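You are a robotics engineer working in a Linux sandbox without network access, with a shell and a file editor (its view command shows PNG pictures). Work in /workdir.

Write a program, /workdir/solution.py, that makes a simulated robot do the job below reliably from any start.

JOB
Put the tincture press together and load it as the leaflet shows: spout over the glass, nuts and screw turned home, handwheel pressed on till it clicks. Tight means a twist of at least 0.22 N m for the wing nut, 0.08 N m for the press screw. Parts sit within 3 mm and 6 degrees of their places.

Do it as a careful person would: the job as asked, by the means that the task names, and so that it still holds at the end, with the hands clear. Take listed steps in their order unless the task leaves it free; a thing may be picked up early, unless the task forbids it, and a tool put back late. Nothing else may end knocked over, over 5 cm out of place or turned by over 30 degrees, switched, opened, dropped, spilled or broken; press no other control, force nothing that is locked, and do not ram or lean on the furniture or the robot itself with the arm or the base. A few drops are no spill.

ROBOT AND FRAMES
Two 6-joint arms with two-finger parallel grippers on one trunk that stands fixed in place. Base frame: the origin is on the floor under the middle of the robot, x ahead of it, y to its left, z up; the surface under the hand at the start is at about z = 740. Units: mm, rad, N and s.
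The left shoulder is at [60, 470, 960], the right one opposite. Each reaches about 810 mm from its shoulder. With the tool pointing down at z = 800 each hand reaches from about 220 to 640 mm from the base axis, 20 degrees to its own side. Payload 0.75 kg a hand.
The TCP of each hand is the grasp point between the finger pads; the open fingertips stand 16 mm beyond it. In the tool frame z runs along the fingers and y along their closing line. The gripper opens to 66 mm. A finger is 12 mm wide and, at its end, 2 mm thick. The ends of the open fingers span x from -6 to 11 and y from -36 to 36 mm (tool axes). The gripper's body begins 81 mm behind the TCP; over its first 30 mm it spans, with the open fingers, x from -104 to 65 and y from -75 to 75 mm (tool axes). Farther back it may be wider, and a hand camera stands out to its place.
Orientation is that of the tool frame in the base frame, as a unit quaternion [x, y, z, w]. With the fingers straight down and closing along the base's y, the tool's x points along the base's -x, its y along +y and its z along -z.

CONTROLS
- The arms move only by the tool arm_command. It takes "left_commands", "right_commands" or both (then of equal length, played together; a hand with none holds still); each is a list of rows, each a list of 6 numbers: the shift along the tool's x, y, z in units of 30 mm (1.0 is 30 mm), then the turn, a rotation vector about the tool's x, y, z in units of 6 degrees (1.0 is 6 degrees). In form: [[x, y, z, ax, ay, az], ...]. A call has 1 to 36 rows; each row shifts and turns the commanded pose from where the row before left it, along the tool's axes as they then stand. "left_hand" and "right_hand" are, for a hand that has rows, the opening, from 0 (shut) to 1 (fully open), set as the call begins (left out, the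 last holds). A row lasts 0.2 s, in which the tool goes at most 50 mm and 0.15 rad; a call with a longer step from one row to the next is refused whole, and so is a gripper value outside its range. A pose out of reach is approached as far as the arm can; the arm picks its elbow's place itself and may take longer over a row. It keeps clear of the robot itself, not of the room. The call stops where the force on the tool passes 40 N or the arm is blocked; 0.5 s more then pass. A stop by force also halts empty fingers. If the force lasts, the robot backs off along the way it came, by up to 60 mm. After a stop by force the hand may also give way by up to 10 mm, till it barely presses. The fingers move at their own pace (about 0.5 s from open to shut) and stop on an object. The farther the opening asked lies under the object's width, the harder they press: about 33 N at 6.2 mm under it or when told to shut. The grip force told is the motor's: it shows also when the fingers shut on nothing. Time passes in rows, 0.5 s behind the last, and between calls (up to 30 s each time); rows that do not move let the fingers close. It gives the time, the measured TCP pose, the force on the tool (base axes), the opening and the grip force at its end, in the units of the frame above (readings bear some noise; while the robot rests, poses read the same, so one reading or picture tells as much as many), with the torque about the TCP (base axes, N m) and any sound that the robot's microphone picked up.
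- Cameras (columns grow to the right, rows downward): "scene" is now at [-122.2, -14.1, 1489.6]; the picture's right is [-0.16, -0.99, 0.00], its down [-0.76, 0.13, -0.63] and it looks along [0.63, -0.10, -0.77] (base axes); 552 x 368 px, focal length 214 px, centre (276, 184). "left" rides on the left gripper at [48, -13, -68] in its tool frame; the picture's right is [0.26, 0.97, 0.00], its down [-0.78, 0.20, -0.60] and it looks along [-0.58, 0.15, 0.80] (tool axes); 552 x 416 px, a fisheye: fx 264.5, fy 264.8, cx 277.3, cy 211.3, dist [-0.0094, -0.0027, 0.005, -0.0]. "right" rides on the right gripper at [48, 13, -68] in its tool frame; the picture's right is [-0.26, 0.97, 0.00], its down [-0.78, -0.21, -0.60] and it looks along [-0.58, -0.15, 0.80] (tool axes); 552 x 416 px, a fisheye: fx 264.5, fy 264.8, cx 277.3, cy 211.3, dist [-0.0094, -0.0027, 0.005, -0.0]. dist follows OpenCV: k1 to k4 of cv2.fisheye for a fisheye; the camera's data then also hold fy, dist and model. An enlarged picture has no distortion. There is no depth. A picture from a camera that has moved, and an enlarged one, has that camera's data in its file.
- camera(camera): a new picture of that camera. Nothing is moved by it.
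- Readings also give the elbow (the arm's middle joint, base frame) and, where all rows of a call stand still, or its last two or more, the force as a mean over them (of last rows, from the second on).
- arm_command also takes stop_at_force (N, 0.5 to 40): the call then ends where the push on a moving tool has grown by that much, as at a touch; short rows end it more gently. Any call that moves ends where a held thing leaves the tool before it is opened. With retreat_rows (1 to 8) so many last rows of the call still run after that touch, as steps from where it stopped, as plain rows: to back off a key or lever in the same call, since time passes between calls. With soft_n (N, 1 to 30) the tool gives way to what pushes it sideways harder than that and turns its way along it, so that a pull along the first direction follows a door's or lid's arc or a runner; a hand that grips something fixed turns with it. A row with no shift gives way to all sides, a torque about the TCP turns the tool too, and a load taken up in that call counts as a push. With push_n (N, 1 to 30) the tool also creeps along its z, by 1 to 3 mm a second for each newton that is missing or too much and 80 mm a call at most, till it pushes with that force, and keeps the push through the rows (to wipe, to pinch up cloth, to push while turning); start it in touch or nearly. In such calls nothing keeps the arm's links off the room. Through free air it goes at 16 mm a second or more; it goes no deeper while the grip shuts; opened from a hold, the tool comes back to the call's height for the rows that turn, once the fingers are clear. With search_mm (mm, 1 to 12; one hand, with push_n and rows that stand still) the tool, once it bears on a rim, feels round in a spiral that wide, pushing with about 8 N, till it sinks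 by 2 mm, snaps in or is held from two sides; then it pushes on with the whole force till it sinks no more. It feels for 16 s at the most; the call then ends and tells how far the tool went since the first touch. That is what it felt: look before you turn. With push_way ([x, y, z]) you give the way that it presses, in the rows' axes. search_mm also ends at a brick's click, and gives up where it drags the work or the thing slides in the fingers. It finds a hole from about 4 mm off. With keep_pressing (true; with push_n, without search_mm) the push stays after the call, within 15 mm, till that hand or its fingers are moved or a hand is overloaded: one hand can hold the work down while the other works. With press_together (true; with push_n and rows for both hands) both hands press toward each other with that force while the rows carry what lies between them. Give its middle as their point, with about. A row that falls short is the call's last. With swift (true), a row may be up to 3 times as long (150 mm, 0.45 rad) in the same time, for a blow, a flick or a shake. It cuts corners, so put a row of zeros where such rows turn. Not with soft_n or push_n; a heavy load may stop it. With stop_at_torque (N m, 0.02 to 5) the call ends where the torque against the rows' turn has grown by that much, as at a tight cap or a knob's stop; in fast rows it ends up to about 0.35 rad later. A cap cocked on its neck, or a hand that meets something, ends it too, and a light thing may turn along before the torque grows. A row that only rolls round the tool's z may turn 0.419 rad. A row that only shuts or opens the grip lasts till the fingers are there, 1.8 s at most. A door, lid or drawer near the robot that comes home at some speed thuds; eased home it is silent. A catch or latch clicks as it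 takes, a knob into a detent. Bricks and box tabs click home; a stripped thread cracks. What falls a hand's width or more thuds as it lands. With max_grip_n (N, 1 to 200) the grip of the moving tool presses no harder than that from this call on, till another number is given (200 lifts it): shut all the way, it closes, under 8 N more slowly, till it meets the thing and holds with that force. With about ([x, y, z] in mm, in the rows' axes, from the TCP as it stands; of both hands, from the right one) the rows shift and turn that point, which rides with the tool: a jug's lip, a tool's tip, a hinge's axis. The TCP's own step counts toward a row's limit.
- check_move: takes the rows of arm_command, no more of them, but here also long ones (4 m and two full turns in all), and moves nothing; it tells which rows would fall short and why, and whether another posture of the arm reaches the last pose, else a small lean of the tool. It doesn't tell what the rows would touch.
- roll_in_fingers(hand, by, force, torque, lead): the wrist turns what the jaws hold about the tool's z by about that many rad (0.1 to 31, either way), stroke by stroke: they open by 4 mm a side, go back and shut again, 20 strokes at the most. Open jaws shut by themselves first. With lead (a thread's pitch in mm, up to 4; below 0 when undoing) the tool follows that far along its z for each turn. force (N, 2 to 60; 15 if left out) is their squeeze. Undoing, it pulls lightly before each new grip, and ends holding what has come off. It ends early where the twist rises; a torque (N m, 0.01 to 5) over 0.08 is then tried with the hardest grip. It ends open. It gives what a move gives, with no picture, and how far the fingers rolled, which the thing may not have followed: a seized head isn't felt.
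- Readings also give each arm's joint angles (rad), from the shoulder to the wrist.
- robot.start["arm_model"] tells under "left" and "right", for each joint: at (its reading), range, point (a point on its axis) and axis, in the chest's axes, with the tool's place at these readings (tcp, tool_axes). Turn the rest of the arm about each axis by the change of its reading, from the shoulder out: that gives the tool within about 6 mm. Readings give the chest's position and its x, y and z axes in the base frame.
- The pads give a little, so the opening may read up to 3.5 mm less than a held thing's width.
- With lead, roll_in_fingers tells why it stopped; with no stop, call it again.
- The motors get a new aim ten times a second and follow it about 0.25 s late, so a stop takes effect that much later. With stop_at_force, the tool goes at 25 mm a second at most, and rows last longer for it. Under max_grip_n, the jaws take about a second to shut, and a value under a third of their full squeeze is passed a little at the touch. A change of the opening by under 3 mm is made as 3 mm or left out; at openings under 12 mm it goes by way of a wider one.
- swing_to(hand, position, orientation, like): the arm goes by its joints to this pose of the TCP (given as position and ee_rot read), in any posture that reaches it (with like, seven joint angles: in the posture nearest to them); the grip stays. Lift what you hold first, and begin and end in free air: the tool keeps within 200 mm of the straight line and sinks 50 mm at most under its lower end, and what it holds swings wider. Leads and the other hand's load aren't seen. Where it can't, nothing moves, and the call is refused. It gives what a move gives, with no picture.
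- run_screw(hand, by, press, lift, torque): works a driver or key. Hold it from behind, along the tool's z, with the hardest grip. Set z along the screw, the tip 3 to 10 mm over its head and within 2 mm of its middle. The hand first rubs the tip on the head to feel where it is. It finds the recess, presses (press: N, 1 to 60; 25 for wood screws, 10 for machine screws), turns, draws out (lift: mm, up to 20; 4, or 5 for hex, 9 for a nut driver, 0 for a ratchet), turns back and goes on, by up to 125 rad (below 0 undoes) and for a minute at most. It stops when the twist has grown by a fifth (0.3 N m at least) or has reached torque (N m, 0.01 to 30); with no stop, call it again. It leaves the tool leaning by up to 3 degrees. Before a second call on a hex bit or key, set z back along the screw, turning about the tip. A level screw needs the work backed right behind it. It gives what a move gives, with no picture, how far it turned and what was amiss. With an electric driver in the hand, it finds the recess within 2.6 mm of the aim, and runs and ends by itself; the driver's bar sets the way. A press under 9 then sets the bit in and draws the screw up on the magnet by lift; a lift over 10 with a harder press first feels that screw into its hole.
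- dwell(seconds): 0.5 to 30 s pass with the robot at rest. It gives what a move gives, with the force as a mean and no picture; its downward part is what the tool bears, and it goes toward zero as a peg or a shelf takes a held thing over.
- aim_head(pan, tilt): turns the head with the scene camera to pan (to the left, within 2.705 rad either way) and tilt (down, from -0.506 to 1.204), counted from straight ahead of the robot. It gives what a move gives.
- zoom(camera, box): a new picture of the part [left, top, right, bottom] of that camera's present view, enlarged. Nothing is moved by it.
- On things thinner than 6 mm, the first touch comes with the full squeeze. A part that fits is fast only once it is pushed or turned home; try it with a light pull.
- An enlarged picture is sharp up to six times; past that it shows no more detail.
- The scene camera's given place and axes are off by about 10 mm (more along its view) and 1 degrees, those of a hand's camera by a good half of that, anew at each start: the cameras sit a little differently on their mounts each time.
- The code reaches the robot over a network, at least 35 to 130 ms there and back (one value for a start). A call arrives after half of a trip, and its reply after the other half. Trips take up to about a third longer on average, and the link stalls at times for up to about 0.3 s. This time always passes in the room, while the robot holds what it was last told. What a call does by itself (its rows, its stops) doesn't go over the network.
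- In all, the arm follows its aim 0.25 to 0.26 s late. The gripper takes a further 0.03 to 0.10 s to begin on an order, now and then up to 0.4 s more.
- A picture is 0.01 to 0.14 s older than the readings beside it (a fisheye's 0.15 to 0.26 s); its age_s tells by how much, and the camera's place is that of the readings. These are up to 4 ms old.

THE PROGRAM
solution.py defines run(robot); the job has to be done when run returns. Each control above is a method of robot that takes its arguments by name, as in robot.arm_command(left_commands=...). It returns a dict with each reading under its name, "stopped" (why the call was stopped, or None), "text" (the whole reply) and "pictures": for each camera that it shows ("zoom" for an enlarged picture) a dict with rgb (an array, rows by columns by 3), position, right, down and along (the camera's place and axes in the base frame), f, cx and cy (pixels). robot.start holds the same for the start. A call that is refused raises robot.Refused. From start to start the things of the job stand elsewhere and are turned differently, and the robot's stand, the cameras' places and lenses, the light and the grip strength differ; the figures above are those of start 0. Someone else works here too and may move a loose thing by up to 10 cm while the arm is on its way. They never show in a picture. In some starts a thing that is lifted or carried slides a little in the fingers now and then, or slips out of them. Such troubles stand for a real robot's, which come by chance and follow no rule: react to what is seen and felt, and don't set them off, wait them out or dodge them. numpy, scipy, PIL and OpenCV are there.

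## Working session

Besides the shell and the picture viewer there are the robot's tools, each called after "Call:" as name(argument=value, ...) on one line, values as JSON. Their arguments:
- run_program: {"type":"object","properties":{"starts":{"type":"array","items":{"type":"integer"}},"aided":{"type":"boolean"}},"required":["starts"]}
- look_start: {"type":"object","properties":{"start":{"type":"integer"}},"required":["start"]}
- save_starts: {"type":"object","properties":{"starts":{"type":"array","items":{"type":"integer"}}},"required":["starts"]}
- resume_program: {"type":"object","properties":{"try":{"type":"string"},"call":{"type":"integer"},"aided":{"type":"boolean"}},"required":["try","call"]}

Start 0 reads:
time: 0.0
left_position: [282.8, 61.3, 1057.6]
left_ee_rot: [0.003, 1.0, 0.01, -0.005]
left_force: [0.1, -0.8, 0.3]
left_torque: [0.01, 0.01, -0.01]
left_finger_gap: 66.1
left_grasp_force: 0.1
left_joint angles: [1.072, 0.407, 0.0, 1.012, 0.0, 1.745, 1.065]
left_elbow: [143.1, 318.2, 1211.9]
right_position: [356.8, -216.3, 1046.7]
right_ee_rot: [-0.002, 1.0, -0.006, -0.008]
right_force: [0.3, 0.8, 0.3]
right_torque: [-0.04, -0.04, -0.01]
right_finger_gap: 66.1
right_grasp_force: 0.1
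right_joint angles: [0.707, 0.119, 0.0, 1.466, 0.002, 1.578, 0.702]
right_elbow: [132.0, -408.8, 1251.0]
chest position: [-0.0, -0.1, 960.1]
chest axes: [[1.0, -0.0002, 0.0], [0.0002, 1.0, 0.0], [0.0, 0.0, 1.0]]
head pan, tilt: [-0.166, 0.885]
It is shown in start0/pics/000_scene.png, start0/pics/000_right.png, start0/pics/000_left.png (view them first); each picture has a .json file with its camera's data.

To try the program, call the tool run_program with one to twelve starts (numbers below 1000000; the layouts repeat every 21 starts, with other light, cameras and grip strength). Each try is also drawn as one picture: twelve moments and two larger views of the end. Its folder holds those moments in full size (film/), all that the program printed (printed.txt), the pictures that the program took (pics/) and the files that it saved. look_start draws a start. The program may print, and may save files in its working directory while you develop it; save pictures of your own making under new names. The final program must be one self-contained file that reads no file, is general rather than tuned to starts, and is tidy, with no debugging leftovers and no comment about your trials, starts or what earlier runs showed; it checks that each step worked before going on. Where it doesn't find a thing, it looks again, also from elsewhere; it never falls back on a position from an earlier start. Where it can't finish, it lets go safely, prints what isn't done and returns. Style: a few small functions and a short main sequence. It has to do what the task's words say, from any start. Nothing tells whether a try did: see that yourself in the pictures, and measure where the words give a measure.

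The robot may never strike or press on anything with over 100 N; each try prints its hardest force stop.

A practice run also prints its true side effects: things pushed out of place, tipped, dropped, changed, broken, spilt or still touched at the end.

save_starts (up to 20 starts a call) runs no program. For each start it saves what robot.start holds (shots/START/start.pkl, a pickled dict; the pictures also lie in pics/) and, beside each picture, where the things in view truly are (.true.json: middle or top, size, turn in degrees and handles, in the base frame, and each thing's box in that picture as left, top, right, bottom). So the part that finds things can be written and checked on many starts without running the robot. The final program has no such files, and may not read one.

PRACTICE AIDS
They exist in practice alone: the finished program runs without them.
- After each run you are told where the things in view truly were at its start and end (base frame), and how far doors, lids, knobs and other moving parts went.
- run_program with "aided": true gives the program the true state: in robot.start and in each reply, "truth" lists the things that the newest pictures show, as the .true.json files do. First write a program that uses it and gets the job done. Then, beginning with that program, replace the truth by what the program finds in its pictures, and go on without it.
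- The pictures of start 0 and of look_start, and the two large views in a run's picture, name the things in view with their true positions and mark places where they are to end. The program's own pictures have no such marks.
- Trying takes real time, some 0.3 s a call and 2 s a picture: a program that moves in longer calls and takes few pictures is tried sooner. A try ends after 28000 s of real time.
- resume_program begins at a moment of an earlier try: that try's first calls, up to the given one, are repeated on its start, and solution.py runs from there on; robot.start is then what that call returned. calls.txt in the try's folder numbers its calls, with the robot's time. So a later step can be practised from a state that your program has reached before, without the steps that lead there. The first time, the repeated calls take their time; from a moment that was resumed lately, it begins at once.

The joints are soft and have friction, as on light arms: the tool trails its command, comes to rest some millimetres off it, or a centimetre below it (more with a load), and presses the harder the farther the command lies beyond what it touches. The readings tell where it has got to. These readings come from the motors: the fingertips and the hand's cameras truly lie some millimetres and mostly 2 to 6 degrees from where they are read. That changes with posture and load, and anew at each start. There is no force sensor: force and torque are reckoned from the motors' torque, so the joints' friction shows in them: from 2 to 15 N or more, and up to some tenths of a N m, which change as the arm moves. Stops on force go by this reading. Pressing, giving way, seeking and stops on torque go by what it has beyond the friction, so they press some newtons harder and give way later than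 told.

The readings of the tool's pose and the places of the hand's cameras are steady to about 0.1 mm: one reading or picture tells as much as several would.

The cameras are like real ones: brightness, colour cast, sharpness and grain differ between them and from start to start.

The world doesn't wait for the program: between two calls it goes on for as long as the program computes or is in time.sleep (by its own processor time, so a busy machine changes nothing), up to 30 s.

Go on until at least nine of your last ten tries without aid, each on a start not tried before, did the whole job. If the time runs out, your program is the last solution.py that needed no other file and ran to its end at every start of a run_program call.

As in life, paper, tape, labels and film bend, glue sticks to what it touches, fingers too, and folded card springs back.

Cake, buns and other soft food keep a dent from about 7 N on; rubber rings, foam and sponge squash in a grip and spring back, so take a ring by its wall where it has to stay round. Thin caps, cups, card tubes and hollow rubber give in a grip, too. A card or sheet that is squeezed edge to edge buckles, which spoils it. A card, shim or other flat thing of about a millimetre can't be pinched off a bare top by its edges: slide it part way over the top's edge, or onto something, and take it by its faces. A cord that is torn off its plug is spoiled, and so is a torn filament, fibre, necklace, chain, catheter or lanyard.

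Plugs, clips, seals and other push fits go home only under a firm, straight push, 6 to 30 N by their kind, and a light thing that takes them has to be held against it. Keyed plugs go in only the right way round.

```bash
cd /workdir; ls -laR . | head -50; cat start0/pics/*.json
```

```text
.:
total 16
drwxr-xr-x  4 agent agent 4096 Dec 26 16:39 .
drwxr-xr-x 22 root  root  4096 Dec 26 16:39 ..
drwxr-xr-x  2 agent agent 4096 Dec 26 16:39 pics
drwxr-xr-x  3 agent agent 4096 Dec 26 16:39 start0

./pics:
total 8
drwxr-xr-x 2 agent agent 4096 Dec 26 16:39 .
drwxr-xr-x 4 agent agent 4096 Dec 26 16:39 ..

./start0:
total 12
drwxr-xr-x 3 agent agent 4096 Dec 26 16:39 .
drwxr-xr-x 4 agent agent 4096 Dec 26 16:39 ..
drwxr-xr-x 2 agent agent 4096 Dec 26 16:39 pics

./start0/pics:
total 984
drwxr-xr-x 2 agent agent   4096 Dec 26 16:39 .
drwxr-xr-x 3 agent agent   4096 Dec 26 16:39 ..
-rw-r--r-- 1 agent agent    266 Jan  1  1970 000_left.json
-rw-r--r-- 1 agent agent 337265 Jan  1  1970 000_left.png
-rw-r--r-- 1 agent agent    272 Jan  1  1970 000_right.json
-rw-r--r-- 1 agent agent 316104 Jan  1  1970 000_right.png
-rw-r--r-- 1 agent agent    197 Jan  1  1970 000_scene.json
-rw-r--r-- 1 agent agent 325630 Jan  1  1970 000_scene.png
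{"position": [235.6, 47.5, 1125.7], "right": [-0.2496, 0.968, 0.0234], "down": [0.7828, 0.1876, 0.5933], "along": [0.57, 0.1664, -0.8046], "f": 264.5, "cx": 277.3, "cy": 211.3, "fy": 264.8, "dist": [-0.0094, -0.0027, 0.005, -0.0], "model": "fisheye", "age_s": 0.219}{"position": [310.2, -202.4, 1115.4], "right": [0.2532, 0.9674, -0.0134], "down": [0.7856, -0.1975, 0.5864], "along": [0.5645, -0.159, -0.8099], "f": 264.5, "cx": 277.3, "cy": 211.3, "fy": 264.8, "dist": [-0.0094, -0.0027, 0.005, -0.0], "model": "fisheye", "age_s": 0.194}{"position": [-122.2, -14.1, 1489.6], "right": [-0.1645, -0.9864, 0.0], "down": [-0.763, 0.1273, -0.6337], "along": [0.6251, -0.1042, -0.7736], "f": 213.9, "cx": 276.0, "cy": 184.0, "age_s": 0.134}
```

View /workdir/start0/pics/000_scene.png

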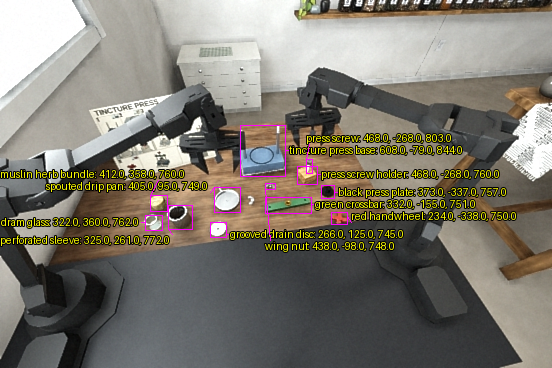

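View /workdir/start0/pics/000_right.png

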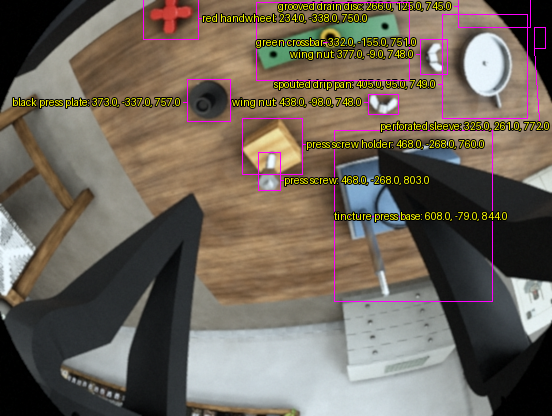

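View /workdir/start0/pics/000_left.png

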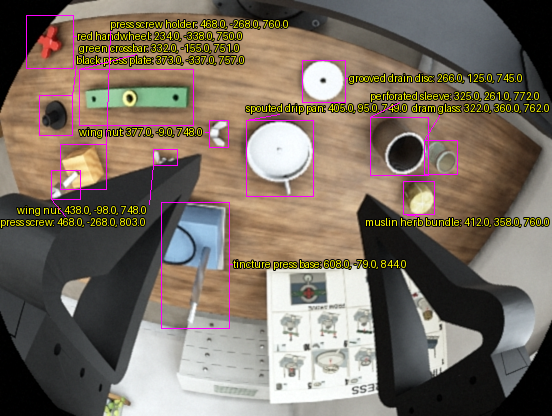

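Call:
save_starts(starts=[0,1,2,3,4,5,6,7,8,9,10,11,12,13,14,15,16,17,18,19])

```text
shots/0: start.pkl, pics/000_scene.true.json, pics/000_right.true.json, pics/000_left.true.json
shots/1: start.pkl, pics/000_scene.true.json, pics/000_right.true.json, pics/000_left.true.json
shots/2: start.pkl, pics/000_scene.true.json, pics/000_right.true.json, pics/000_left.true.json
shots/3: start.pkl, pics/000_scene.true.json, pics/000_right.true.json, pics/000_left.true.json
shots/4: start.pkl, pics/000_scene.true.json, pics/000_right.true.json, pics/000_left.true.json
shots/5: start.pkl, pics/000_scene.true.json, pics/000_right.true.json, pics/000_left.true.json
shots/6: start.pkl, pics/000_scene.true.json, pics/000_right.true.json, pics/000_left.true.json
shots/7: start.pkl, pics/000_scene.true.json, pics/000_right.true.json, pics/000_left.true.json
shots/8: start.pkl, pics/000_scene.true.json, pics/000_right.true.json, pics/000_left.true.json
shots/9: start.pkl, pics/000_scene.true.json, pics/000_right.true.json, pics/000_left.true.json
shots/10: start.pkl, pics/000_scene.true.json, pics/000_right.true.json, pics/000_left.true.json
shots/11: start.pkl, pics/000_scene.true.json, pics/000_right.true.json, pics/000_left.true.json
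shots/12: start.pkl, pics/000_scene.true.json, pics/000_right.true.json, pics/000_left.true.json
shots/13: start.pkl, pics/000_scene.true.json, pics/000_right.true.json, pics/000_left.true.json
shots/14: start.pkl, pics/000_scene.true.json, pics/000_right.true.json, pics/000_left.true.json
shots/15: start.pkl, pics/000_scene.true.json, pics/000_right.true.json, pics/000_left.true.json
shots/16: start.pkl, pics/000_scene.true.json, pics/000_right.true.json, pics/000_left.true.json
shots/17: start.pkl, pics/000_scene.true.json, pics/000_right.true.json, pics/000_left.true.json
shots/18: start.pkl, pics/000_scene.true.json, pics/000_right.true.json, pics/000_left.true.json
shots/19: start.pkl, pics/000_scene.true.json, pics/000_right.true.json, pics/000_left.true.json
```

```bash
cd /workdir; ls -R shots | head -40; cat shots/0/pics/*scene*.true.json; nproc; free -g; python3 -c "import cv2, scipy, numpy, sys; print(cv2.__version__, scipy.__version__, numpy.__version__, sys.version)"; pip list 2>/dev/null
```

```text
shots:
0
1
10
11
12
13
14
15
16
17
18
19
2
3
4
5
6
7
8
9

shots/0:
pics
start.pkl

shots/0/pics:
000_left.json
000_left.png
000_left.true.json
000_right.json
000_right.png
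000_right.true.json
000_scene.json
000_scene.png
000_scene.true.json

shots/1:
pics
start.pkl
{"time_s": 0.0, "things": [{"name": "tincture press base", "centre": [608.0, -79.0, 844.0], "size": [200.0, 172.0, 209.0], "yaw": 93.0, "tilt": 0, "foot_top_z": [740.0, 949.0], "box": [240, 125, 285, 176]}, {"name": "dram glass", "centre": [322.0, 360.0, 762.0], "size": [42.0, 42.0, 44.0], "yaw": 3.0, "tilt": 0, "foot_top_z": [740.0, 784.0], "box": [145, 215, 162, 230]}, {"name": "spouted drip pan", "centre": [405.0, 95.0, 749.0], "size": [100.0, 136.0, 18.0], "yaw": 114.0, "tilt": 0, "foot_top_z": [740.0, 758.0], "box": [214, 187, 240, 212]}, {"name": "grooved drain disc", "centre": [266.0, 125.0, 745.0], "size": [58.0, 58.0, 10.0], "yaw": -76.0, "tilt": 0, "foot_top_z": [740.0, 750.0], "box": [210, 222, 226, 237]}, {"name": "perforated sleeve", "centre": [325.0, 261.0, 772.0], "size": [66.0, 66.0, 65.0], "yaw": -2.0, "tilt": 0, "foot_top_z": [740.0, 805.0], "box": [168, 205, 192, 229]}, {"name": "muslin herb bundle", "centre": [412.0, 358.0, 760.0], "size": [54.0, 54.0, 40.0], "yaw": -26.0, "tilt": 0, "foot_top_z": [740.0, 780.0], "box": [150, 195, 167, 211]}, {"name": "black press plate", "centre": [373.0, -337.0, 757.0], "size": [58.0, 58.0, 34.0], "yaw": -75.0, "tilt": 0, "foot_top_z": [740.0, 774.0], "box": [321, 185, 334, 198]}, {"name": "green crossbar", "centre": [332.0, -155.0, 751.0], "size": [184.0, 30.0, 22.0], "yaw": 94.0, "tilt": 0, "foot_top_z": [740.0, 762.0], "box": [265, 197, 311, 213]}, {"name": "wing nut", "centre": [377.0, -9.0, 748.0], "size": [40.0, 17.0, 22.0], "yaw": -178.0, "tilt": 90, "foot_top_z": [740.0, 757.0]}, {"name": "wing nut", "centre": [438.0, -98.0, 748.0], "size": [40.0, 17.0, 22.0], "yaw": -107.0, "tilt": 90, "foot_top_z": [740.0, 757.0],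 "box": [265, 183, 275, 189]}, {"name": "press screw", "centre": [468.0, -268.0, 803.0], "size": [22.0, 25.0, 110.0], "yaw": -73.0, "tilt": 0, "foot_top_z": [748.0, 858.0], "box": [306, 159, 312, 173]}, {"name": "red handwheel", "centre": [234.0, -338.0, 750.0], "size": [58.0, 58.0, 20.0], "yaw": -23.0, "tilt": 0, "foot_top_z": [740.0, 760.0], "box": [331, 212, 347, 224]}, {"name": "press screw holder", "centre": [468.0, -268.0, 760.0], "size": [60.0, 60.0, 40.0], "yaw": -73.0, "tilt": 0, "foot_top_z": [740.0, 780.0], "box": [297, 166, 317, 184]}]}2
               total        used        free      shared  buff/cache   available
Mem:               3           0           3           0           0           3
Swap:              0           0           0
4.12.0 1.16.1 2.3.5 3.13.15 (main, Aug  5 2026, 12:25:43) [GCC 15.3.0]
```

```bash
cd /workdir; python3 -c "
import pickle, json
s=pickle.load(open('shots/0/start.pkl','rb'))
for k,v in s.items():
    if k=='pictures':
        for c,p in v.items(): print(c,{a:(b if a!='rgb' else b.shape) for a,b in p.items()})
    else: print(k,':',v)
"
python3 -c "
import json
for i in range(20):
    t={}
    for c in ['scene','left','right']:
        for th in json.load(open(f'/workdir/shots/{i}/pics/000_{c}.true.json'))['things']:
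            t[(th['name'],tuple(th['centre']))]=th
    print('--',i)
    for k,th in t.items(): print('  ',th['name'],th['centre'],th['size'],th['yaw'],th['tilt'],th['foot_top_z'], {a:b for a,b in th.items() if a not in ('name','centre','size','yaw','tilt','foot_top_z','box')})
"; which gcc g++ cc; python3 -c "import torch" ; python3 -c "import sklearn"; python3 -c "import matplotlib"; python3 -c "import mujoco"; python3 -c "import numba"
```

```text
stopped : None
text : time: 0.0
left_position: [282.8, 61.3, 1057.6]
left_ee_rot: [0.003, 1.0, 0.01, -0.005]
left_force: [0.1, -0.8, 0.3]
left_torque: [0.01, 0.01, -0.01]
left_finger_gap: 66.1
left_grasp_force: 0.1
left_joint angles: [1.072, 0.407, 0.0, 1.012, 0.0, 1.745, 1.065]
left_elbow: [143.1, 318.2, 1211.9]
right_position: [356.8, -216.3, 1046.7]
right_ee_rot: [-0.002, 1.0, -0.006, -0.008]
right_force: [0.3, 0.8, 0.3]
right_torque: [-0.04, -0.04, -0.01]
right_finger_gap: 66.1
right_grasp_force: 0.1
right_joint angles: [0.707, 0.119, 0.0, 1.466, 0.002, 1.578, 0.702]
right_elbow: [132.0, -408.8, 1251.0]
chest position: [-0.0, -0.1, 960.1]
chest axes: [[1.0, -0.0002, 0.0], [0.0002, 1.0, 0.0], [0.0, 0.0, 1.0]]
head pan, tilt: [-0.166, 0.885]
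time : 0.0
left_position : [282.8, 61.3, 1057.6]
left_ee_rot : [0.003, 1.0, 0.01, -0.005]
left_force : [0.1, -0.8, 0.3]
left_torque : [0.01, 0.01, -0.01]
left_finger_gap : 66.1
left_grasp_force : 0.1
left_joint angles : [1.072, 0.407, 0.0, 1.012, 0.0, 1.745, 1.065]
left_elbow : [143.1, 318.2, 1211.9]
right_position : [356.8, -216.3, 1046.7]
right_ee_rot : [-0.002, 1.0, -0.006, -0.008]
right_force : [0.3, 0.8, 0.3]
right_torque : [-0.04, -0.04, -0.01]
right_finger_gap : 66.1
right_grasp_force : 0.1
right_joint angles : [0.707, 0.119, 0.0, 1.466, 0.002, 1.578, 0.702]
right_elbow : [132.0, -408.8, 1251.0]
chest position : [-0.0, -0.1, 960.1]
chest axes : [[1.0, -0.0002, 0.0], [0.0002, 1.0, 0.0], [0.0, 0.0, 1.0]]
head pan, tilt : [-0.166, 0.885]
scene {'position': array([-122.2,  -14.1, 1489.6]), 'right': array([-0.1645, -0.9864,  0.    ]), 'down': array([-0.763 ,  0.1273, -0.6337]), 'along': array([ 0.6251, -0.1042, -0.7736]), 'f': 213.9, 'cx': 276.0, 'cy': 184.0, 'age_s': 0.134, 'rgb': (368, 552, 3)}
right {'position': array([ 310.2, -202.4, 1115.4]), 'right': array([ 0.2532,  0.9674, -0.0134]), 'down': array([ 0.7856, -0.1975,  0.5864]), 'along': array([ 0.5645, -0.159 , -0.8099]), 'f': 264.5, 'cx': 277.3, 'cy': 211.3, 'fy': 264.8, 'dist': array([-0.0094, -0.0027,  0.005 , -0.    ]), 'model': 'fisheye', 'age_s': 0.194, 'rgb': (416, 552, 3)}
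left {'position': array([ 235.6,   47.5, 1125.7]), 'right': array([-0.2496,  0.968 ,  0.0234]), 'down': array([0.7828, 0.1876, 0.5933]), 'along': array([ 0.57  ,  0.1664, -0.8046]), 'f': 264.5, 'cx': 277.3, 'cy': 211.3, 'fy': 264.8, 'dist': array([-0.0094, -0.0027,  0.005 , -0.    ]), 'model': 'fisheye', 'age_s': 0.219, 'rgb': (416, 552, 3)}
arm_model : {'left': {'at': [1.07163, 0.40649, 0.0, 1.01281, 0.0, 1.74498, 1.06535], 'range': [[-3.05433, 3.05433], [-1.81514, 1.22173], [0.0, 0.0], [0.03491, 3.10669], [-3.05433, 3.05433], [-1.8326, 2.19911], [-3.05433, 3.05433]], 'point': [[60.0, 470.0, -48.1], [60.0, 470.0, 0.0], [60.0, 470.0, 0.0], [143.0, 317.8, 252.0], [237.6, 144.3, 282.2], [284.9, 57.5, 297.3], [283.8, 59.6, 192.6]], 'axis': [[0.0, 0.0, -1.0], [0.878, 0.4787, 0.0], [0.0, 0.0, 0.0], [0.878, 0.4787, 0.0], [-0.4732, 0.8679, -0.1509], [0.878, 0.4787, 0.0], [0.0109, -0.02, 0.9997]], 'slides': [False, False, False, False, False, False, False], 'tcp': [282.8, 61.5, 97.6], 'tool_axes': [[-0.9999, 0.0055, 0.0102], [0.0057, 0.9998, 0.0199], [-0.0101, 0.02, -0.9998]]}, 'right': {'at': [0.70616, 0.11868, 0.0, 1.46625, 0.00209, 1.57725, 0.70127], 'range': [[-3.05433, 3.05433], [-1.81514, 1.22173], [0.0, 0.0], [0.03491, 3.10669], [-3.05433, 3.05433], [-1.8326, 2.19911], [-3.05433, 3.05433]], 'point': [[60.0, -470.0, -48.0], [60.0, -470.0, 0.0], [60.0, -470.0, 0.0], [132.0, -408.6, 290.8], [284.2, -278.8, 288.0], [360.2, -214.0, 286.6], [358.5, -215.2, 181.9]], 'axis': [[0.0, 0.0, 1.0], [-0.6489, 0.7609, 0.0], [0.0, 0.0, 0.0], [-0.6489, 0.7609, 0.0], [0.7608, 0.6488, -0.014], [-0.6489, 0.7609, 0.0022], [-0.017, -0.0116, -0.9998]], 'slides': [False, False, False, False, False, False, False], 'tcp': [356.9, -216.3, 86.9], 'tool_axes': [[-0.9999, -0.004, 0.0162], [-0.0041, 0.9999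, -0.0116], [-0.0162, -0.0116, -0.9998]]}}
-- 0
   tincture press base [608.0, -79.0, 844.0] [200.0, 172.0, 209.0] 93.0 0 [740.0, 949.0] {}
   dram glass [322.0, 360.0, 762.0] [42.0, 42.0, 44.0] 3.0 0 [740.0, 784.0] {}
   spouted drip pan [405.0, 95.0, 749.0] [100.0, 136.0, 18.0] 114.0 0 [740.0, 758.0] {}
   grooved drain disc [266.0, 125.0, 745.0] [58.0, 58.0, 10.0] -76.0 0 [740.0, 750.0] {}
   perforated sleeve [325.0, 261.0, 772.0] [66.0, 66.0, 65.0] -2.0 0 [740.0, 805.0] {}
   muslin herb bundle [412.0, 358.0, 760.0] [54.0, 54.0, 40.0] -26.0 0 [740.0, 780.0] {}
   black press plate [373.0, -337.0, 757.0] [58.0, 58.0, 34.0] -75.0 0 [740.0, 774.0] {}
   green crossbar [332.0, -155.0, 751.0] [184.0, 30.0, 22.0] 94.0 0 [740.0, 762.0] {}
   wing nut [377.0, -9.0, 748.0] [40.0, 17.0, 22.0] -178.0 90 [740.0, 757.0] {}
   wing nut [438.0, -98.0, 748.0] [40.0, 17.0, 22.0] -107.0 90 [740.0, 757.0] {}
   press screw [468.0, -268.0, 803.0] [22.0, 25.0, 110.0] -73.0 0 [748.0, 858.0] {}
   red handwheel [234.0, -338.0, 750.0] [58.0, 58.0, 20.0] -23.0 0 [740.0, 760.0] {}
   press screw holder [468.0, -268.0, 760.0] [60.0, 60.0, 40.0] -73.0 0 [740.0, 780.0] {}
-- 1
   tincture press base [414.0, 47.0, 844.0] [200.0, 172.0, 209.0] 14.0 0 [740.0, 949.0] {}
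   dram glass [250.0, 37.0, 762.0] [42.0, 42.0, 44.0] 69.0 0 [740.0, 784.0] {}
   spouted drip pan [472.0, 264.0, 749.0] [100.0, 136.0, 18.0] 76.0 0 [740.0, 758.0] {}
   grooved drain disc [254.0, 373.0, 745.0] [58.0, 58.0, 10.0] 108.0 0 [740.0, 750.0] {}
   perforated sleeve [469.0, 432.0, 772.0] [66.0, 66.0, 65.0] -27.0 0 [740.0, 805.0] {}
   muslin herb bundle [236.0, 159.0, 760.0] [54.0, 54.0, 40.0] -46.0 0 [740.0, 780.0] {}
   black press plate [233.0, -46.0, 757.0] [58.0, 58.0, 34.0] 90.0 0 [740.0, 774.0] {}
   green crossbar [416.0, -110.0, 751.0] [184.0, 30.0, 22.0] -3.0 0 [740.0, 762.0] {}
   wing nut [422.0, -377.0, 748.0] [40.0, 17.0, 22.0] -97.0 90 [740.0, 757.0] {}
   wing nut [356.0, -332.0, 748.0] [40.0, 17.0, 22.0] -26.0 90 [740.0, 757.0] {}
   press screw [441.0, -221.0, 803.0] [22.0, 25.0, 110.0] -105.0 0 [748.0, 858.0] {}
   red handwheel [263.0, -190.0, 750.0] [58.0, 58.0, 20.0] 160.0 0 [740.0, 760.0] {}
   press screw holder [441.0, -221.0, 760.0] [60.0, 60.0, 40.0] -105.0 0 [740.0, 780.0] {}
-- 2
   tincture press base [590.0, 25.0, 844.0] [200.0, 172.0, 209.0] 105.0 0 [740.0, 949.0] {}
   dram glass [354.0, 24.0, 762.0] [42.0, 42.0, 44.0] 57.0 0 [740.0, 784.0] {}
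   spouted drip pan [617.0, 290.0, 749.0] [100.0, 136.0, 18.0] -11.0 0 [740.0, 758.0] {}
   grooved drain disc [340.0, 332.0, 745.0] [58.0, 58.0, 10.0] 64.0 0 [740.0, 750.0] {}
   perforated sleeve [432.0, 286.0, 772.0] [66.0, 66.0, 65.0] -83.0 0 [740.0, 805.0] {}
   muslin herb bundle [395.0, 426.0, 760.0] [54.0, 54.0, 40.0] -117.0 0 [740.0, 780.0] {}
   black press plate [405.0, 191.0, 757.0] [58.0, 58.0, 34.0] -80.0 0 [740.0, 774.0] {}
   green crossbar [390.0, -330.0, 751.0] [184.0, 30.0, 22.0] -150.0 0 [740.0, 762.0] {}
   wing nut [293.0, -157.0, 748.0] [40.0, 17.0, 22.0] -3.0 90 [740.0, 757.0] {}
   wing nut [347.0, -123.0, 748.0] [40.0, 17.0, 22.0] -81.0 90 [740.0, 757.0] {}
   press screw [596.0, -152.0, 803.0] [22.0, 25.0, 110.0] -124.0 0 [748.0, 858.0] {}
   red handwheel [435.0, -216.0, 750.0] [58.0, 58.0, 20.0] 68.0 0 [740.0, 760.0] {}
   press screw holder [596.0, -153.0, 760.0] [60.0, 60.0, 40.0] -124.0 0 [740.0, 780.0] {}
   tincture press leaflet [826.0, 326.0, 873.0] [420.0, 193.0, 265.0] -89.0 0 [740.0, 1005.0] {}
-- 3
   tincture press base [475.0, 36.0, 844.0] [200.0, 172.0, 209.0] 133.0 0 [740.0, 949.0] {}
   dram glass [247.0, 43.0, 762.0] [42.0, 42.0, 44.0] -98.0 0 [740.0, 784.0] {}
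   spouted drip pan [429.0, 298.0, 749.0] [100.0, 136.0, 18.0] -68.0 0 [740.0, 758.0] {}
   grooved drain disc [269.0, 328.0, 745.0] [58.0, 58.0, 10.0] 70.0 0 [740.0, 750.0] {}
   perforated sleeve [299.0, 442.0, 772.0] [66.0, 66.0, 65.0] 163.0 0 [740.0, 805.0] {}
   muslin herb bundle [247.0, 203.0, 760.0] [54.0, 54.0, 40.0] -180.0 0 [740.0, 780.0] {}
   black press plate [468.0, -311.0, 757.0] [58.0, 58.0, 34.0] 82.0 0 [740.0, 774.0] {}
   green crossbar [289.0, -197.0, 751.0] [184.0, 30.0, 22.0] 55.0 0 [740.0, 762.0] {}
   wing nut [194.0, -68.0, 748.0] [40.0, 17.0, 22.0] -166.0 90 [740.0, 757.0] {}
   wing nut [258.0, -23.0, 748.0] [40.0, 17.0, 22.0] 40.0 90 [740.0, 757.0] {}
   press screw [418.0, -181.0, 803.0] [22.0, 25.0, 110.0] -105.0 0 [748.0, 858.0] {}
   red handwheel [509.0, -179.0, 750.0] [58.0, 58.0, 20.0] 115.0 0 [740.0, 760.0] {}
   press screw holder [418.0, -181.0, 760.0] [60.0, 60.0, 40.0] -105.0 0 [740.0, 780.0] {}
   tincture press leaflet [635.0, 410.0, 873.0] [420.0, 193.0, 265.0] -90.0 0 [740.0, 1005.0] {}
-- 4
   tincture press base [501.0, 42.0, 844.0] [200.0, 172.0, 209.0] -81.0 0 [740.0, 949.0] {}
   dram glass [278.0, 266.0, 762.0] [42.0, 42.0, 44.0] -155.0 0 [740.0, 784.0] {}
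   spouted drip pan [492.0, 327.0, 749.0] [100.0, 136.0, 18.0] -69.0 0 [740.0, 758.0] {}
   grooved drain disc [246.0, 131.0, 745.0] [58.0, 58.0, 10.0] -15.0 0 [740.0, 750.0] {}
   perforated sleeve [262.0, 450.0, 772.0] [66.0, 66.0, 65.0] 111.0 0 [740.0, 805.0] {}
   muslin herb bundle [457.0, 522.0, 760.0] [54.0, 54.0, 40.0] 6.0 0 [740.0, 780.0] {}
   black press plate [333.0, -250.0, 757.0] [58.0, 58.0, 34.0] -150.0 0 [740.0, 774.0] {}
   green crossbar [328.0, 85.0, 751.0] [184.0, 30.0, 22.0] -97.0 0 [740.0, 762.0] {}
   wing nut [230.0, 16.0, 748.0] [40.0, 17.0, 22.0] -93.0 90 [740.0, 757.0] {}
   wing nut [582.0, -121.0, 748.0] [40.0, 17.0, 22.0] 70.0 90 [740.0, 757.0] {}
   press screw [481.0, -136.0, 803.0] [22.0, 25.0, 110.0] -89.0 0 [748.0, 858.0] {}
   red handwheel [315.0, -153.0, 750.0] [58.0, 58.0, 20.0] 15.0 0 [740.0, 760.0] {}
   press screw holder [481.0, -136.0, 760.0] [60.0, 60.0, 40.0] -89.0 0 [740.0, 780.0] {}
-- 5
   tincture press base [492.0, -82.0, 844.0] [200.0, 172.0, 209.0] -77.0 0 [740.0, 949.0] {}
   dram glass [316.0, 395.0, 762.0] [42.0, 42.0, 44.0] 29.0 0 [740.0, 784.0] {}
   spouted drip pan [337.0, 113.0, 749.0] [100.0, 136.0, 18.0] -80.0 0 [740.0, 758.0] {}
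   grooved drain disc [275.0, 274.0, 745.0] [58.0, 58.0, 10.0] 174.0 0 [740.0, 750.0] {}
   perforated sleeve [480.0, 206.0, 772.0] [66.0, 66.0, 65.0] -7.0 0 [740.0, 805.0] {}
   muslin herb bundle [364.0, 243.0, 760.0] [54.0, 54.0, 40.0] 175.0 0 [740.0, 780.0] {}
   black press plate [286.0, -30.0, 757.0] [58.0, 58.0, 34.0] 11.0 0 [740.0, 774.0] {}
   green crossbar [323.0, -304.0, 751.0] [184.0, 30.0, 22.0] 84.0 0 [740.0, 762.0] {}
   wing nut [310.0, -127.0, 748.0] [40.0, 17.0, 22.0] 33.0 90 [740.0, 757.0] {}
   wing nut [297.0, -501.0, 748.0] [40.0, 17.0, 22.0] 45.0 90 [740.0, 757.0] {}
   press screw [595.0, -303.0, 803.0] [22.0, 25.0, 110.0] -126.0 0 [748.0, 858.0] {}
   red handwheel [250.0, -351.0, 750.0] [58.0, 58.0, 20.0] -93.0 0 [740.0, 760.0] {}
   press screw holder [595.0, -303.0, 760.0] [60.0, 60.0, 40.0] -126.0 0 [740.0, 780.0] {}
-- 6
   tincture press base [516.0, 40.0, 844.0] [200.0, 172.0, 209.0] -93.0 0 [740.0, 949.0] {}
   dram glass [267.0, 266.0, 762.0] [42.0, 42.0, 44.0] -172.0 0 [740.0, 784.0] {}
   spouted drip pan [299.0, 113.0, 749.0] [100.0, 136.0, 18.0] -96.0 0 [740.0, 758.0] {}
   grooved drain disc [531.0, 258.0, 745.0] [58.0, 58.0, 10.0] 154.0 0 [740.0, 750.0] {}
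   perforated sleeve [465.0, 472.0, 772.0] [66.0, 66.0, 65.0] 39.0 0 [740.0, 805.0] {}
   muslin herb bundle [244.0, 432.0, 760.0] [54.0, 54.0, 40.0] 99.0 0 [740.0, 780.0] {}
   black press plate [293.0, -83.0, 757.0] [58.0, 58.0, 34.0] 113.0 0 [740.0, 774.0] {}
   green crossbar [570.0, -203.0, 751.0] [184.0, 30.0, 22.0] 86.0 0 [740.0, 762.0] {}
   wing nut [222.0, 205.0, 748.0] [40.0, 17.0, 22.0] -31.0 90 [740.0, 757.0] {}
   wing nut [205.0, -255.0, 748.0] [40.0, 17.0, 22.0] -87.0 90 [740.0, 757.0] {}
   press screw [452.0, -149.0, 803.0] [22.0, 25.0, 110.0] -86.0 0 [748.0, 858.0] {}
   red handwheel [413.0, -249.0, 750.0] [58.0, 58.0, 20.0] 129.0 0 [740.0, 760.0] {}
   press screw holder [452.0, -149.0, 760.0] [60.0, 60.0, 40.0] -86.0 0 [740.0, 780.0] {}
-- 7
   tincture press base [535.0, 136.0, 844.0] [200.0, 172.0, 209.0] -91.0 0 [740.0, 949.0] {}
   dram glass [321.0, 313.0, 762.0] [42.0, 42.0, 44.0] -74.0 0 [740.0, 784.0] {}
   spouted drip pan [602.0, 427.0, 749.0] [100.0, 136.0, 18.0] 101.0 0 [740.0, 758.0] {}
   grooved drain disc [314.0, 219.0, 745.0] [58.0, 58.0, 10.0] 161.0 0 [740.0, 750.0] {}
   perforated sleeve [437.0, 414.0, 772.0] [66.0, 66.0, 65.0] 74.0 0 [740.0, 805.0] {}
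   muslin herb bundle [473.0, 505.0, 760.0] [54.0, 54.0, 40.0] 91.0 0 [740.0, 780.0] {}
   black press plate [405.0, -101.0, 757.0] [58.0, 58.0, 34.0] -179.0 0 [740.0, 774.0] {}
   green crossbar [483.0, -35.0, 751.0] [184.0, 30.0, 22.0] 1.0 0 [740.0, 762.0] {}
   wing nut [331.0, -40.0, 748.0] [40.0, 17.0, 22.0] -81.0 90 [740.0, 757.0] {}
   wing nut [335.0, 110.0, 748.0] [40.0, 17.0, 22.0] 166.0 90 [740.0, 757.0] {}
   press screw [627.0, -110.0, 803.0] [22.0, 25.0, 110.0] -88.0 0 [748.0, 858.0] {}
   red handwheel [354.0, -239.0, 750.0] [58.0, 58.0, 20.0] -32.0 0 [740.0, 760.0] {}
-- 8
   tincture press base [604.0, 2.0, 844.0] [200.0, 172.0, 209.0] 101.0 0 [740.0, 949.0] {}
   dram glass [375.0, 311.0, 762.0] [42.0, 42.0, 44.0] -168.0 0 [740.0, 784.0] {}
   spouted drip pan [548.0, 227.0, 749.0] [100.0, 136.0, 18.0] -96.0 0 [740.0, 758.0] {}
   grooved drain disc [437.0, 455.0, 745.0] [58.0, 58.0, 10.0] 33.0 0 [740.0, 750.0] {}
   perforated sleeve [336.0, 218.0, 772.0] [66.0, 66.0, 65.0] 114.0 0 [740.0, 805.0] {}
   muslin herb bundle [331.0, -37.0, 760.0] [54.0, 54.0, 40.0] 160.0 0 [740.0, 780.0] {}
   black press plate [389.0, -186.0, 757.0] [58.0, 58.0, 34.0] 155.0 0 [740.0, 774.0] {}
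   green crossbar [664.0, -267.0, 751.0] [184.0, 30.0, 22.0] 80.0 0 [740.0, 762.0] {}
   wing nut [454.0, 13.0, 748.0] [40.0, 17.0, 22.0] 88.0 90 [740.0, 757.0] {}
   wing nut [420.0, -379.0, 748.0] [40.0, 17.0, 22.0] 46.0 90 [740.0, 757.0] {}
   press screw [575.0, -289.0, 803.0] [22.0, 25.0, 110.0] -122.0 0 [748.0, 858.0] {}
   red handwheel [281.0, -243.0, 750.0] [58.0, 58.0, 20.0] -55.0 0 [740.0, 760.0] {}
   press screw holder [575.0, -289.0, 760.0] [60.0, 60.0, 40.0] -122.0 0 [740.0, 780.0] {}
-- 9
   tincture press base [499.0, -51.0, 844.0] [200.0, 172.0, 209.0] -75.0 0 [740.0, 949.0] {}
   dram glass [280.0, 159.0, 762.0] [42.0, 42.0, 44.0] -58.0 0 [740.0, 784.0] {}
   spouted drip pan [576.0, 169.0, 749.0] [100.0, 136.0, 18.0] -120.0 0 [740.0, 758.0] {}
   grooved drain disc [442.0, 123.0, 745.0] [58.0, 58.0, 10.0] -77.0 0 [740.0, 750.0] {}
   perforated sleeve [541.0, 401.0, 772.0] [66.0, 66.0, 65.0] -66.0 0 [740.0, 805.0] {}
   muslin herb bundle [334.0, 407.0, 760.0] [54.0, 54.0, 40.0] 115.0 0 [740.0, 780.0] {}
   black press plate [306.0, 42.0, 757.0] [58.0, 58.0, 34.0] 62.0 0 [740.0, 774.0] {}
   green crossbar [553.0, -329.0, 751.0] [184.0, 30.0, 22.0] -170.0 0 [740.0, 762.0] {}
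   wing nut [315.0, -153.0, 748.0] [40.0, 17.0, 22.0] -22.0 90 [740.0, 757.0] {}
   wing nut [467.0, -239.0, 748.0] [40.0, 17.0, 22.0] 73.0 90 [740.0, 757.0] {}
   press screw [554.0, -241.0, 803.0] [22.0, 25.0, 110.0] -77.0 0 [748.0, 858.0] {}
   red handwheel [409.0, -418.0, 750.0] [58.0, 58.0, 20.0] -27.0 0 [740.0, 760.0] {}
   press screw holder [554.0, -241.0, 760.0] [60.0, 60.0, 40.0] -77.0 0 [740.0, 780.0] {}
-- 10
   tincture press base [489.0, -14.0, 844.0] [200.0, 172.0, 209.0] -79.0 0 [740.0, 949.0] {}
   dram glass [259.0, 175.0, 762.0] [42.0, 42.0, 44.0] 113.0 0 [740.0, 784.0] {}
   spouted drip pan [447.0, 472.0, 749.0] [100.0, 136.0, 18.0] 95.0 0 [740.0, 758.0] {}
   grooved drain disc [392.0, 245.0, 745.0] [58.0, 58.0, 10.0] 122.0 0 [740.0, 750.0] {}
   perforated sleeve [519.0, 196.0, 772.0] [66.0, 66.0, 65.0] -51.0 0 [740.0, 805.0] {}
   muslin herb bundle [338.0, 117.0, 760.0] [54.0, 54.0, 40.0] -4.0 0 [740.0, 780.0] {}
   black press plate [218.0, -175.0, 757.0] [58.0, 58.0, 34.0] 22.0 0 [740.0, 774.0] {}
   green crossbar [399.0, -349.0, 751.0] [184.0, 30.0, 22.0] 71.0 0 [740.0, 762.0] {}
   wing nut [342.0, 20.0, 748.0] [40.0, 17.0, 22.0] 53.0 90 [740.0, 757.0] {}
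   wing nut [358.0, -203.0, 748.0] [40.0, 17.0, 22.0] -104.0 90 [740.0, 757.0] {}
   press screw [598.0, -225.0, 803.0] [22.0, 25.0, 110.0] -57.0 0 [748.0, 858.0] {}
   red handwheel [211.0, -20.0, 750.0] [58.0, 58.0, 20.0] 164.0 0 [740.0, 760.0] {}
   press screw holder [598.0, -225.0, 760.0] [60.0, 60.0, 40.0] -57.0 0 [740.0, 780.0] {}
-- 11
   tincture press base [529.0, -96.0, 844.0] [200.0, 172.0, 209.0] 80.0 0 [740.0, 949.0] {}
   dram glass [343.0, 129.0, 762.0] [42.0, 42.0, 44.0] -110.0 0 [740.0, 784.0] {}
   spouted drip pan [566.0, 111.0, 749.0] [100.0, 136.0, 18.0] -87.0 0 [740.0, 758.0] {}
   grooved drain disc [452.0, 293.0, 745.0] [58.0, 58.0, 10.0] -127.0 0 [740.0, 750.0] {}
   perforated sleeve [434.0, 120.0, 772.0] [66.0, 66.0, 65.0] -100.0 0 [740.0, 805.0] {}
   muslin herb bundle [233.0, -38.0, 760.0] [54.0, 54.0, 40.0] 14.0 0 [740.0, 780.0] {}
   black press plate [494.0, -426.0, 757.0] [58.0, 58.0, 34.0] 106.0 0 [740.0, 774.0] {}
   green crossbar [340.0, -118.0, 751.0] [184.0, 30.0, 22.0] 62.0 0 [740.0, 762.0] {}
   wing nut [410.0, -344.0, 748.0] [40.0, 17.0, 22.0] 62.0 90 [740.0, 757.0] {}
   wing nut [322.0, -312.0, 748.0] [40.0, 17.0, 22.0] 134.0 90 [740.0, 757.0] {}
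   press screw [558.0, -283.0, 803.0] [22.0, 25.0, 110.0] -102.0 0 [748.0, 858.0] {}
   red handwheel [324.0, -416.0, 750.0] [58.0, 58.0, 20.0] -154.0 0 [740.0, 760.0] {}
   press screw holder [558.0, -283.0, 760.0] [60.0, 60.0, 40.0] -102.0 0 [740.0, 780.0] {}
-- 12
   tincture press base [535.0, 17.0, 844.0] [200.0, 172.0, 209.0] -107.0 0 [740.0, 949.0] {}
   dram glass [323.0, 3.0, 762.0] [42.0, 42.0, 44.0] 54.0 0 [740.0, 784.0] {}
   spouted drip pan [589.0, 347.0, 749.0] [100.0, 136.0, 18.0] 176.0 0 [740.0, 758.0] {}
   grooved drain disc [447.0, 201.0, 745.0] [58.0, 58.0, 10.0] 142.0 0 [740.0, 750.0] {}
   perforated sleeve [341.0, 149.0, 772.0] [66.0, 66.0, 65.0] 82.0 0 [740.0, 805.0] {}
   muslin herb bundle [329.0, 400.0, 760.0] [54.0, 54.0, 40.0] 158.0 0 [740.0, 780.0] {}
   black press plate [321.0, -112.0, 757.0] [58.0, 58.0, 34.0] -86.0 0 [740.0, 774.0] {}
   green crossbar [655.0, -215.0, 751.0] [184.0, 30.0, 22.0] 68.0 0 [740.0, 762.0] {}
   wing nut [322.0, -341.0, 748.0] [40.0, 17.0, 22.0] 90.0 90 [740.0, 757.0] {}
   wing nut [492.0, -350.0, 748.0] [40.0, 17.0, 22.0] -143.0 90 [740.0, 757.0] {}
   press screw [475.0, -220.0, 803.0] [22.0, 25.0, 110.0] -56.0 0 [748.0, 858.0] {}
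   red handwheel [400.0, -477.0, 750.0] [58.0, 58.0, 20.0] -7.0 0 [740.0, 760.0] {}
   press screw holder [475.0, -220.0, 760.0] [60.0, 60.0, 40.0] -56.0 0 [740.0, 780.0] {}
-- 13
   tincture press base [483.0, 137.0, 844.0] [200.0, 172.0, 209.0] -100.0 0 [740.0, 949.0] {}
   dram glass [469.0, 499.0, 762.0] [42.0, 42.0, 44.0] -10.0 0 [740.0, 784.0] {}
   spouted drip pan [612.0, 412.0, 749.0] [100.0, 136.0, 18.0] -40.0 0 [740.0, 758.0] {}
   grooved drain disc [328.0, 272.0, 745.0] [58.0, 58.0, 10.0] -14.0 0 [740.0, 750.0] {}
   perforated sleeve [401.0, 398.0, 772.0] [66.0, 66.0, 65.0] -161.0 0 [740.0, 805.0] {}
   muslin herb bundle [445.0, 303.0, 760.0] [54.0, 54.0, 40.0] -157.0 0 [740.0, 780.0] {}
   black press plate [419.0, -231.0, 757.0] [58.0, 58.0, 34.0] -18.0 0 [740.0, 774.0] {}
   green crossbar [645.0, 116.0, 751.0] [184.0, 30.0, 22.0] -91.0 0 [740.0, 762.0] {}
   wing nut [388.0, -33.0, 748.0] [40.0, 17.0, 22.0] -151.0 90 [740.0, 757.0] {}
   wing nut [529.0, -9.0, 748.0] [40.0, 17.0, 22.0] -17.0 90 [740.0, 757.0] {}
   press screw [567.0, -89.0, 803.0] [22.0, 25.0, 110.0] -72.0 0 [748.0, 858.0] {}
   red handwheel [452.0, -117.0, 750.0] [58.0, 58.0, 20.0] -119.0 0 [740.0, 760.0] {}
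   press screw holder [567.0, -89.0, 760.0] [60.0, 60.0, 40.0] -72.0 0 [740.0, 780.0] {}
-- 14
   tincture press base [447.0, 294.0, 844.0] [200.0, 172.0, 209.0] -3.0 0 [740.0, 949.0] {}
   dram glass [274.0, 582.0, 762.0] [42.0, 42.0, 44.0] 78.0 0 [740.0, 784.0] {}
   spouted drip pan [410.0, 493.0, 749.0] [100.0, 136.0, 18.0] -85.0 0 [740.0, 758.0] {}
   grooved drain disc [290.0, 491.0, 745.0] [58.0, 58.0, 10.0] 83.0 0 [740.0, 750.0] {}
   perforated sleeve [406.0, 671.0, 772.0] [66.0, 66.0, 65.0] 128.0 0 [740.0, 805.0] {}
   muslin herb bundle [532.0, 534.0, 760.0] [54.0, 54.0, 40.0] 94.0 0 [740.0, 780.0] {}
   black press plate [318.0, 24.0, 757.0] [58.0, 58.0, 34.0] -85.0 0 [740.0, 774.0] {}
   green crossbar [543.0, 149.0, 751.0] [184.0, 30.0, 22.0] 12.0 0 [740.0, 762.0] {}
   wing nut [479.0, -48.0, 748.0] [40.0, 17.0, 22.0] 93.0 90 [740.0, 757.0] {}
   wing nut [431.0, -104.0, 748.0] [40.0, 17.0, 22.0] 100.0 90 [740.0, 757.0] {}
   press screw [526.0, 35.0, 803.0] [22.0, 25.0, 110.0] -89.0 0 [748.0, 858.0] {}
   red handwheel [266.0, 129.0, 750.0] [58.0, 58.0, 20.0] 139.0 0 [740.0, 760.0] {}
   press screw holder [526.0, 35.0, 760.0] [60.0, 60.0, 40.0] -89.0 0 [740.0, 780.0] {}
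-- 15
   tincture press base [548.0, -68.0, 844.0] [200.0, 172.0, 209.0] -87.0 0 [740.0, 949.0] {}
   dram glass [318.0, 252.0, 762.0] [42.0, 42.0, 44.0] 33.0 0 [740.0, 784.0] {}
   spouted drip pan [459.0, 175.0, 749.0] [100.0, 136.0, 18.0] -17.0 0 [740.0, 758.0] {}
   grooved drain disc [240.0, 338.0, 745.0] [58.0, 58.0, 10.0] 83.0 0 [740.0, 750.0] {}
   perforated sleeve [391.0, -2.0, 772.0] [66.0, 66.0, 65.0] 120.0 0 [740.0, 805.0] {}
   muslin herb bundle [364.0, 392.0, 760.0] [54.0, 54.0, 40.0] 159.0 0 [740.0, 780.0] {}
   black press plate [279.0, 111.0, 757.0] [58.0, 58.0, 34.0] 136.0 0 [740.0, 774.0] {}
   green crossbar [420.0, -229.0, 751.0] [184.0, 30.0, 22.0] -5.0 0 [740.0, 762.0] {}
   wing nut [283.0, -78.0, 748.0] [40.0, 17.0, 22.0] 35.0 90 [740.0, 757.0] {}
   wing nut [288.0, -148.0, 748.0] [40.0, 17.0, 22.0] -118.0 90 [740.0, 757.0] {}
   press screw [416.0, -326.0, 803.0] [22.0, 25.0, 110.0] -84.0 0 [748.0, 858.0] {}
   red handwheel [304.0, -500.0, 750.0] [58.0, 58.0, 20.0] -119.0 0 [740.0, 760.0] {}
   press screw holder [416.0, -326.0, 760.0] [60.0, 60.0, 40.0] -84.0 0 [740.0, 780.0] {}
   tincture press leaflet [716.0, 274.0, 873.0] [420.0, 193.0, 265.0] -96.0 0 [740.0, 1005.0] {}
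-- 16
   tincture press base [509.0, -2.0, 844.0] [200.0, 172.0, 209.0] -93.0 0 [740.0, 949.0] {}
   dram glass [269.0, 5.0, 762.0] [42.0, 42.0, 44.0] -133.0 0 [740.0, 784.0] {}
   spouted drip pan [520.0, 238.0, 749.0] [100.0, 136.0, 18.0] 12.0 0 [740.0, 758.0] {}
   grooved drain disc [395.0, 212.0, 745.0] [58.0, 58.0, 10.0] 131.0 0 [740.0, 750.0] {}
   perforated sleeve [350.0, 316.0, 772.0] [66.0, 66.0, 65.0] -91.0 0 [740.0, 805.0] {}
   muslin herb bundle [351.0, 415.0, 760.0] [54.0, 54.0, 40.0] 125.0 0 [740.0, 780.0] {}
   black press plate [361.0, 23.0, 757.0] [58.0, 58.0, 34.0] -70.0 0 [740.0, 774.0] {}
   green crossbar [681.0, -192.0, 751.0] [184.0, 30.0, 22.0] 81.0 0 [740.0, 762.0] {}
   wing nut [300.0, -155.0, 748.0] [40.0, 17.0, 22.0] 74.0 90 [740.0, 757.0] {}
   wing nut [383.0, -56.0, 748.0] [40.0, 17.0, 22.0] 62.0 90 [740.0, 757.0] {}
   press screw [559.0, -205.0, 803.0] [22.0, 25.0, 110.0] -93.0 0 [748.0, 858.0] {}
   red handwheel [482.0, -311.0, 750.0] [58.0, 58.0, 20.0] 107.0 0 [740.0, 760.0] {}
   press screw holder [559.0, -205.0, 760.0] [60.0, 60.0, 40.0] -93.0 0 [740.0, 780.0] {}
-- 17
   tincture press base [512.0, 28.0, 844.0] [200.0, 172.0, 209.0] -43.0 0 [740.0, 949.0] {}
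   dram glass [419.0, 375.0, 762.0] [42.0, 42.0, 44.0] -108.0 0 [740.0, 784.0] {}
   spouted drip pan [582.0, 295.0, 749.0] [100.0, 136.0, 18.0] 77.0 0 [740.0, 758.0] {}
   grooved drain disc [433.0, 225.0, 745.0] [58.0, 58.0, 10.0] 151.0 0 [740.0, 750.0] {}
   perforated sleeve [274.0, 60.0, 772.0] [66.0, 66.0, 65.0] 69.0 0 [740.0, 805.0] {}
   muslin herb bundle [289.0, 220.0, 760.0] [54.0, 54.0, 40.0] -14.0 0 [740.0, 780.0] {}
   black press plate [308.0, -64.0, 757.0] [58.0, 58.0, 34.0] -156.0 0 [740.0, 774.0] {}
   green crossbar [555.0, -178.0, 751.0] [184.0, 30.0, 22.0] -4.0 0 [740.0, 762.0] {}
   wing nut [307.0, -233.0, 748.0] [40.0, 17.0, 22.0] 133.0 90 [740.0, 757.0] {}
   wing nut [294.0, -147.0, 748.0] [40.0, 17.0, 22.0] 72.0 90 [740.0, 757.0] {}
   press screw [407.0, -189.0, 803.0] [22.0, 25.0, 110.0] -107.0 0 [748.0, 858.0] {}
   red handwheel [324.0, -337.0, 750.0] [58.0, 58.0, 20.0] 105.0 0 [740.0, 760.0] {}
   press screw holder [407.0, -190.0, 760.0] [60.0, 60.0, 40.0] -107.0 0 [740.0, 780.0] {}
-- 18
   tincture press base [487.0, 47.0, 844.0] [200.0, 172.0, 209.0] 92.0 0 [740.0, 949.0] {}
   dram glass [403.0, 426.0, 762.0] [42.0, 42.0, 44.0] -176.0 0 [740.0, 784.0] {}
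   spouted drip pan [480.0, 264.0, 749.0] [100.0, 136.0, 18.0] -20.0 0 [740.0, 758.0] {}
   grooved drain disc [315.0, 274.0, 745.0] [58.0, 58.0, 10.0] 12.0 0 [740.0, 750.0] {}
   perforated sleeve [307.0, 161.0, 772.0] [66.0, 66.0, 65.0] -162.0 0 [740.0, 805.0] {}
   muslin herb bundle [253.0, 383.0, 760.0] [54.0, 54.0, 40.0] -13.0 0 [740.0, 780.0] {}
   black press plate [273.0, -138.0, 757.0] [58.0, 58.0, 34.0] -50.0 0 [740.0, 774.0] {}
   green crossbar [439.0, -107.0, 751.0] [184.0, 30.0, 22.0] 6.0 0 [740.0, 762.0] {}
   wing nut [294.0, 39.0, 748.0] [40.0, 17.0, 22.0] -136.0 90 [740.0, 757.0] {}
   wing nut [433.0, -411.0, 748.0] [40.0, 17.0, 22.0] 42.0 90 [740.0, 757.0] {}
   press screw [519.0, -239.0, 803.0] [22.0, 25.0, 110.0] -87.0 0 [748.0, 858.0] {}
   red handwheel [322.0, -255.0, 750.0] [58.0, 58.0, 20.0] -4.0 0 [740.0, 760.0] {}
   press screw holder [519.0, -239.0, 760.0] [60.0, 60.0, 40.0] -87.0 0 [740.0, 780.0] {}
-- 19
   tincture press base [512.0, 3.0, 844.0] [200.0, 172.0, 209.0] 105.0 0 [740.0, 949.0] {}
   dram glass [395.0, -157.0, 762.0] [42.0, 42.0, 44.0] -101.0 0 [740.0, 784.0] {}
   spouted drip pan [576.0, 231.0, 749.0] [100.0, 136.0, 18.0] -98.0 0 [740.0, 758.0] {}
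   grooved drain disc [326.0, -64.0, 745.0] [58.0, 58.0, 10.0] 109.0 0 [740.0, 750.0] {}
   perforated sleeve [402.0, 402.0, 772.0] [66.0, 66.0, 65.0] 156.0 0 [740.0, 805.0] {}
   black press plate [318.0, -251.0, 757.0] [58.0, 58.0, 34.0] 125.0 0 [740.0, 774.0] {}
   green crossbar [598.0, -157.0, 751.0] [184.0, 30.0, 22.0] 4.0 0 [740.0, 762.0] {}
   wing nut [534.0, -233.0, 748.0] [40.0, 17.0, 22.0] -34.0 90 [740.0, 757.0] {}
   wing nut [381.0, -334.0, 748.0] [40.0, 17.0, 22.0] -53.0 90 [740.0, 757.0] {}
   press screw [421.0, -258.0, 803.0] [22.0, 25.0, 110.0] -88.0 0 [748.0, 858.0] {}
   red handwheel [399.0, -413.0, 750.0] [58.0, 58.0, 20.0] -9.0 0 [740.0, 760.0] {}
   press screw holder [421.0, -258.0, 760.0] [60.0, 60.0, 40.0] -88.0 0 [740.0, 780.0] {}which: no gcc in (/usr/local/sbin:/usr/local/bin:/usr/sbin:/usr/bin:/sbin:/bin)
which: no g++ in (/usr/local/sbin:/usr/local/bin:/usr/sbin:/usr/bin:/sbin:/bin)
which: no cc in (/usr/local/sbin:/usr/local/bin:/usr/sbin:/usr/bin:/sbin:/bin)
Traceback (most recent call last):
  File "<string>", line 1, in <module>
    import torch
ModuleNotFoundError: No module named 'torch'
Traceback (most recent call last):
  File "<string>", line 1, in <module>
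    import sklearn
ModuleNotFoundError: No module named 'sklearn'
Traceback (most recent call last):
  File "<string>", line 1, in <module>
    import matplotlib
ModuleNotFoundError: No module named 'matplotlib'
Traceback (most recent call last):
  File "<string>", line 1, in <module>
    import numba
ModuleNotFoundError: No module named 'numba'
```

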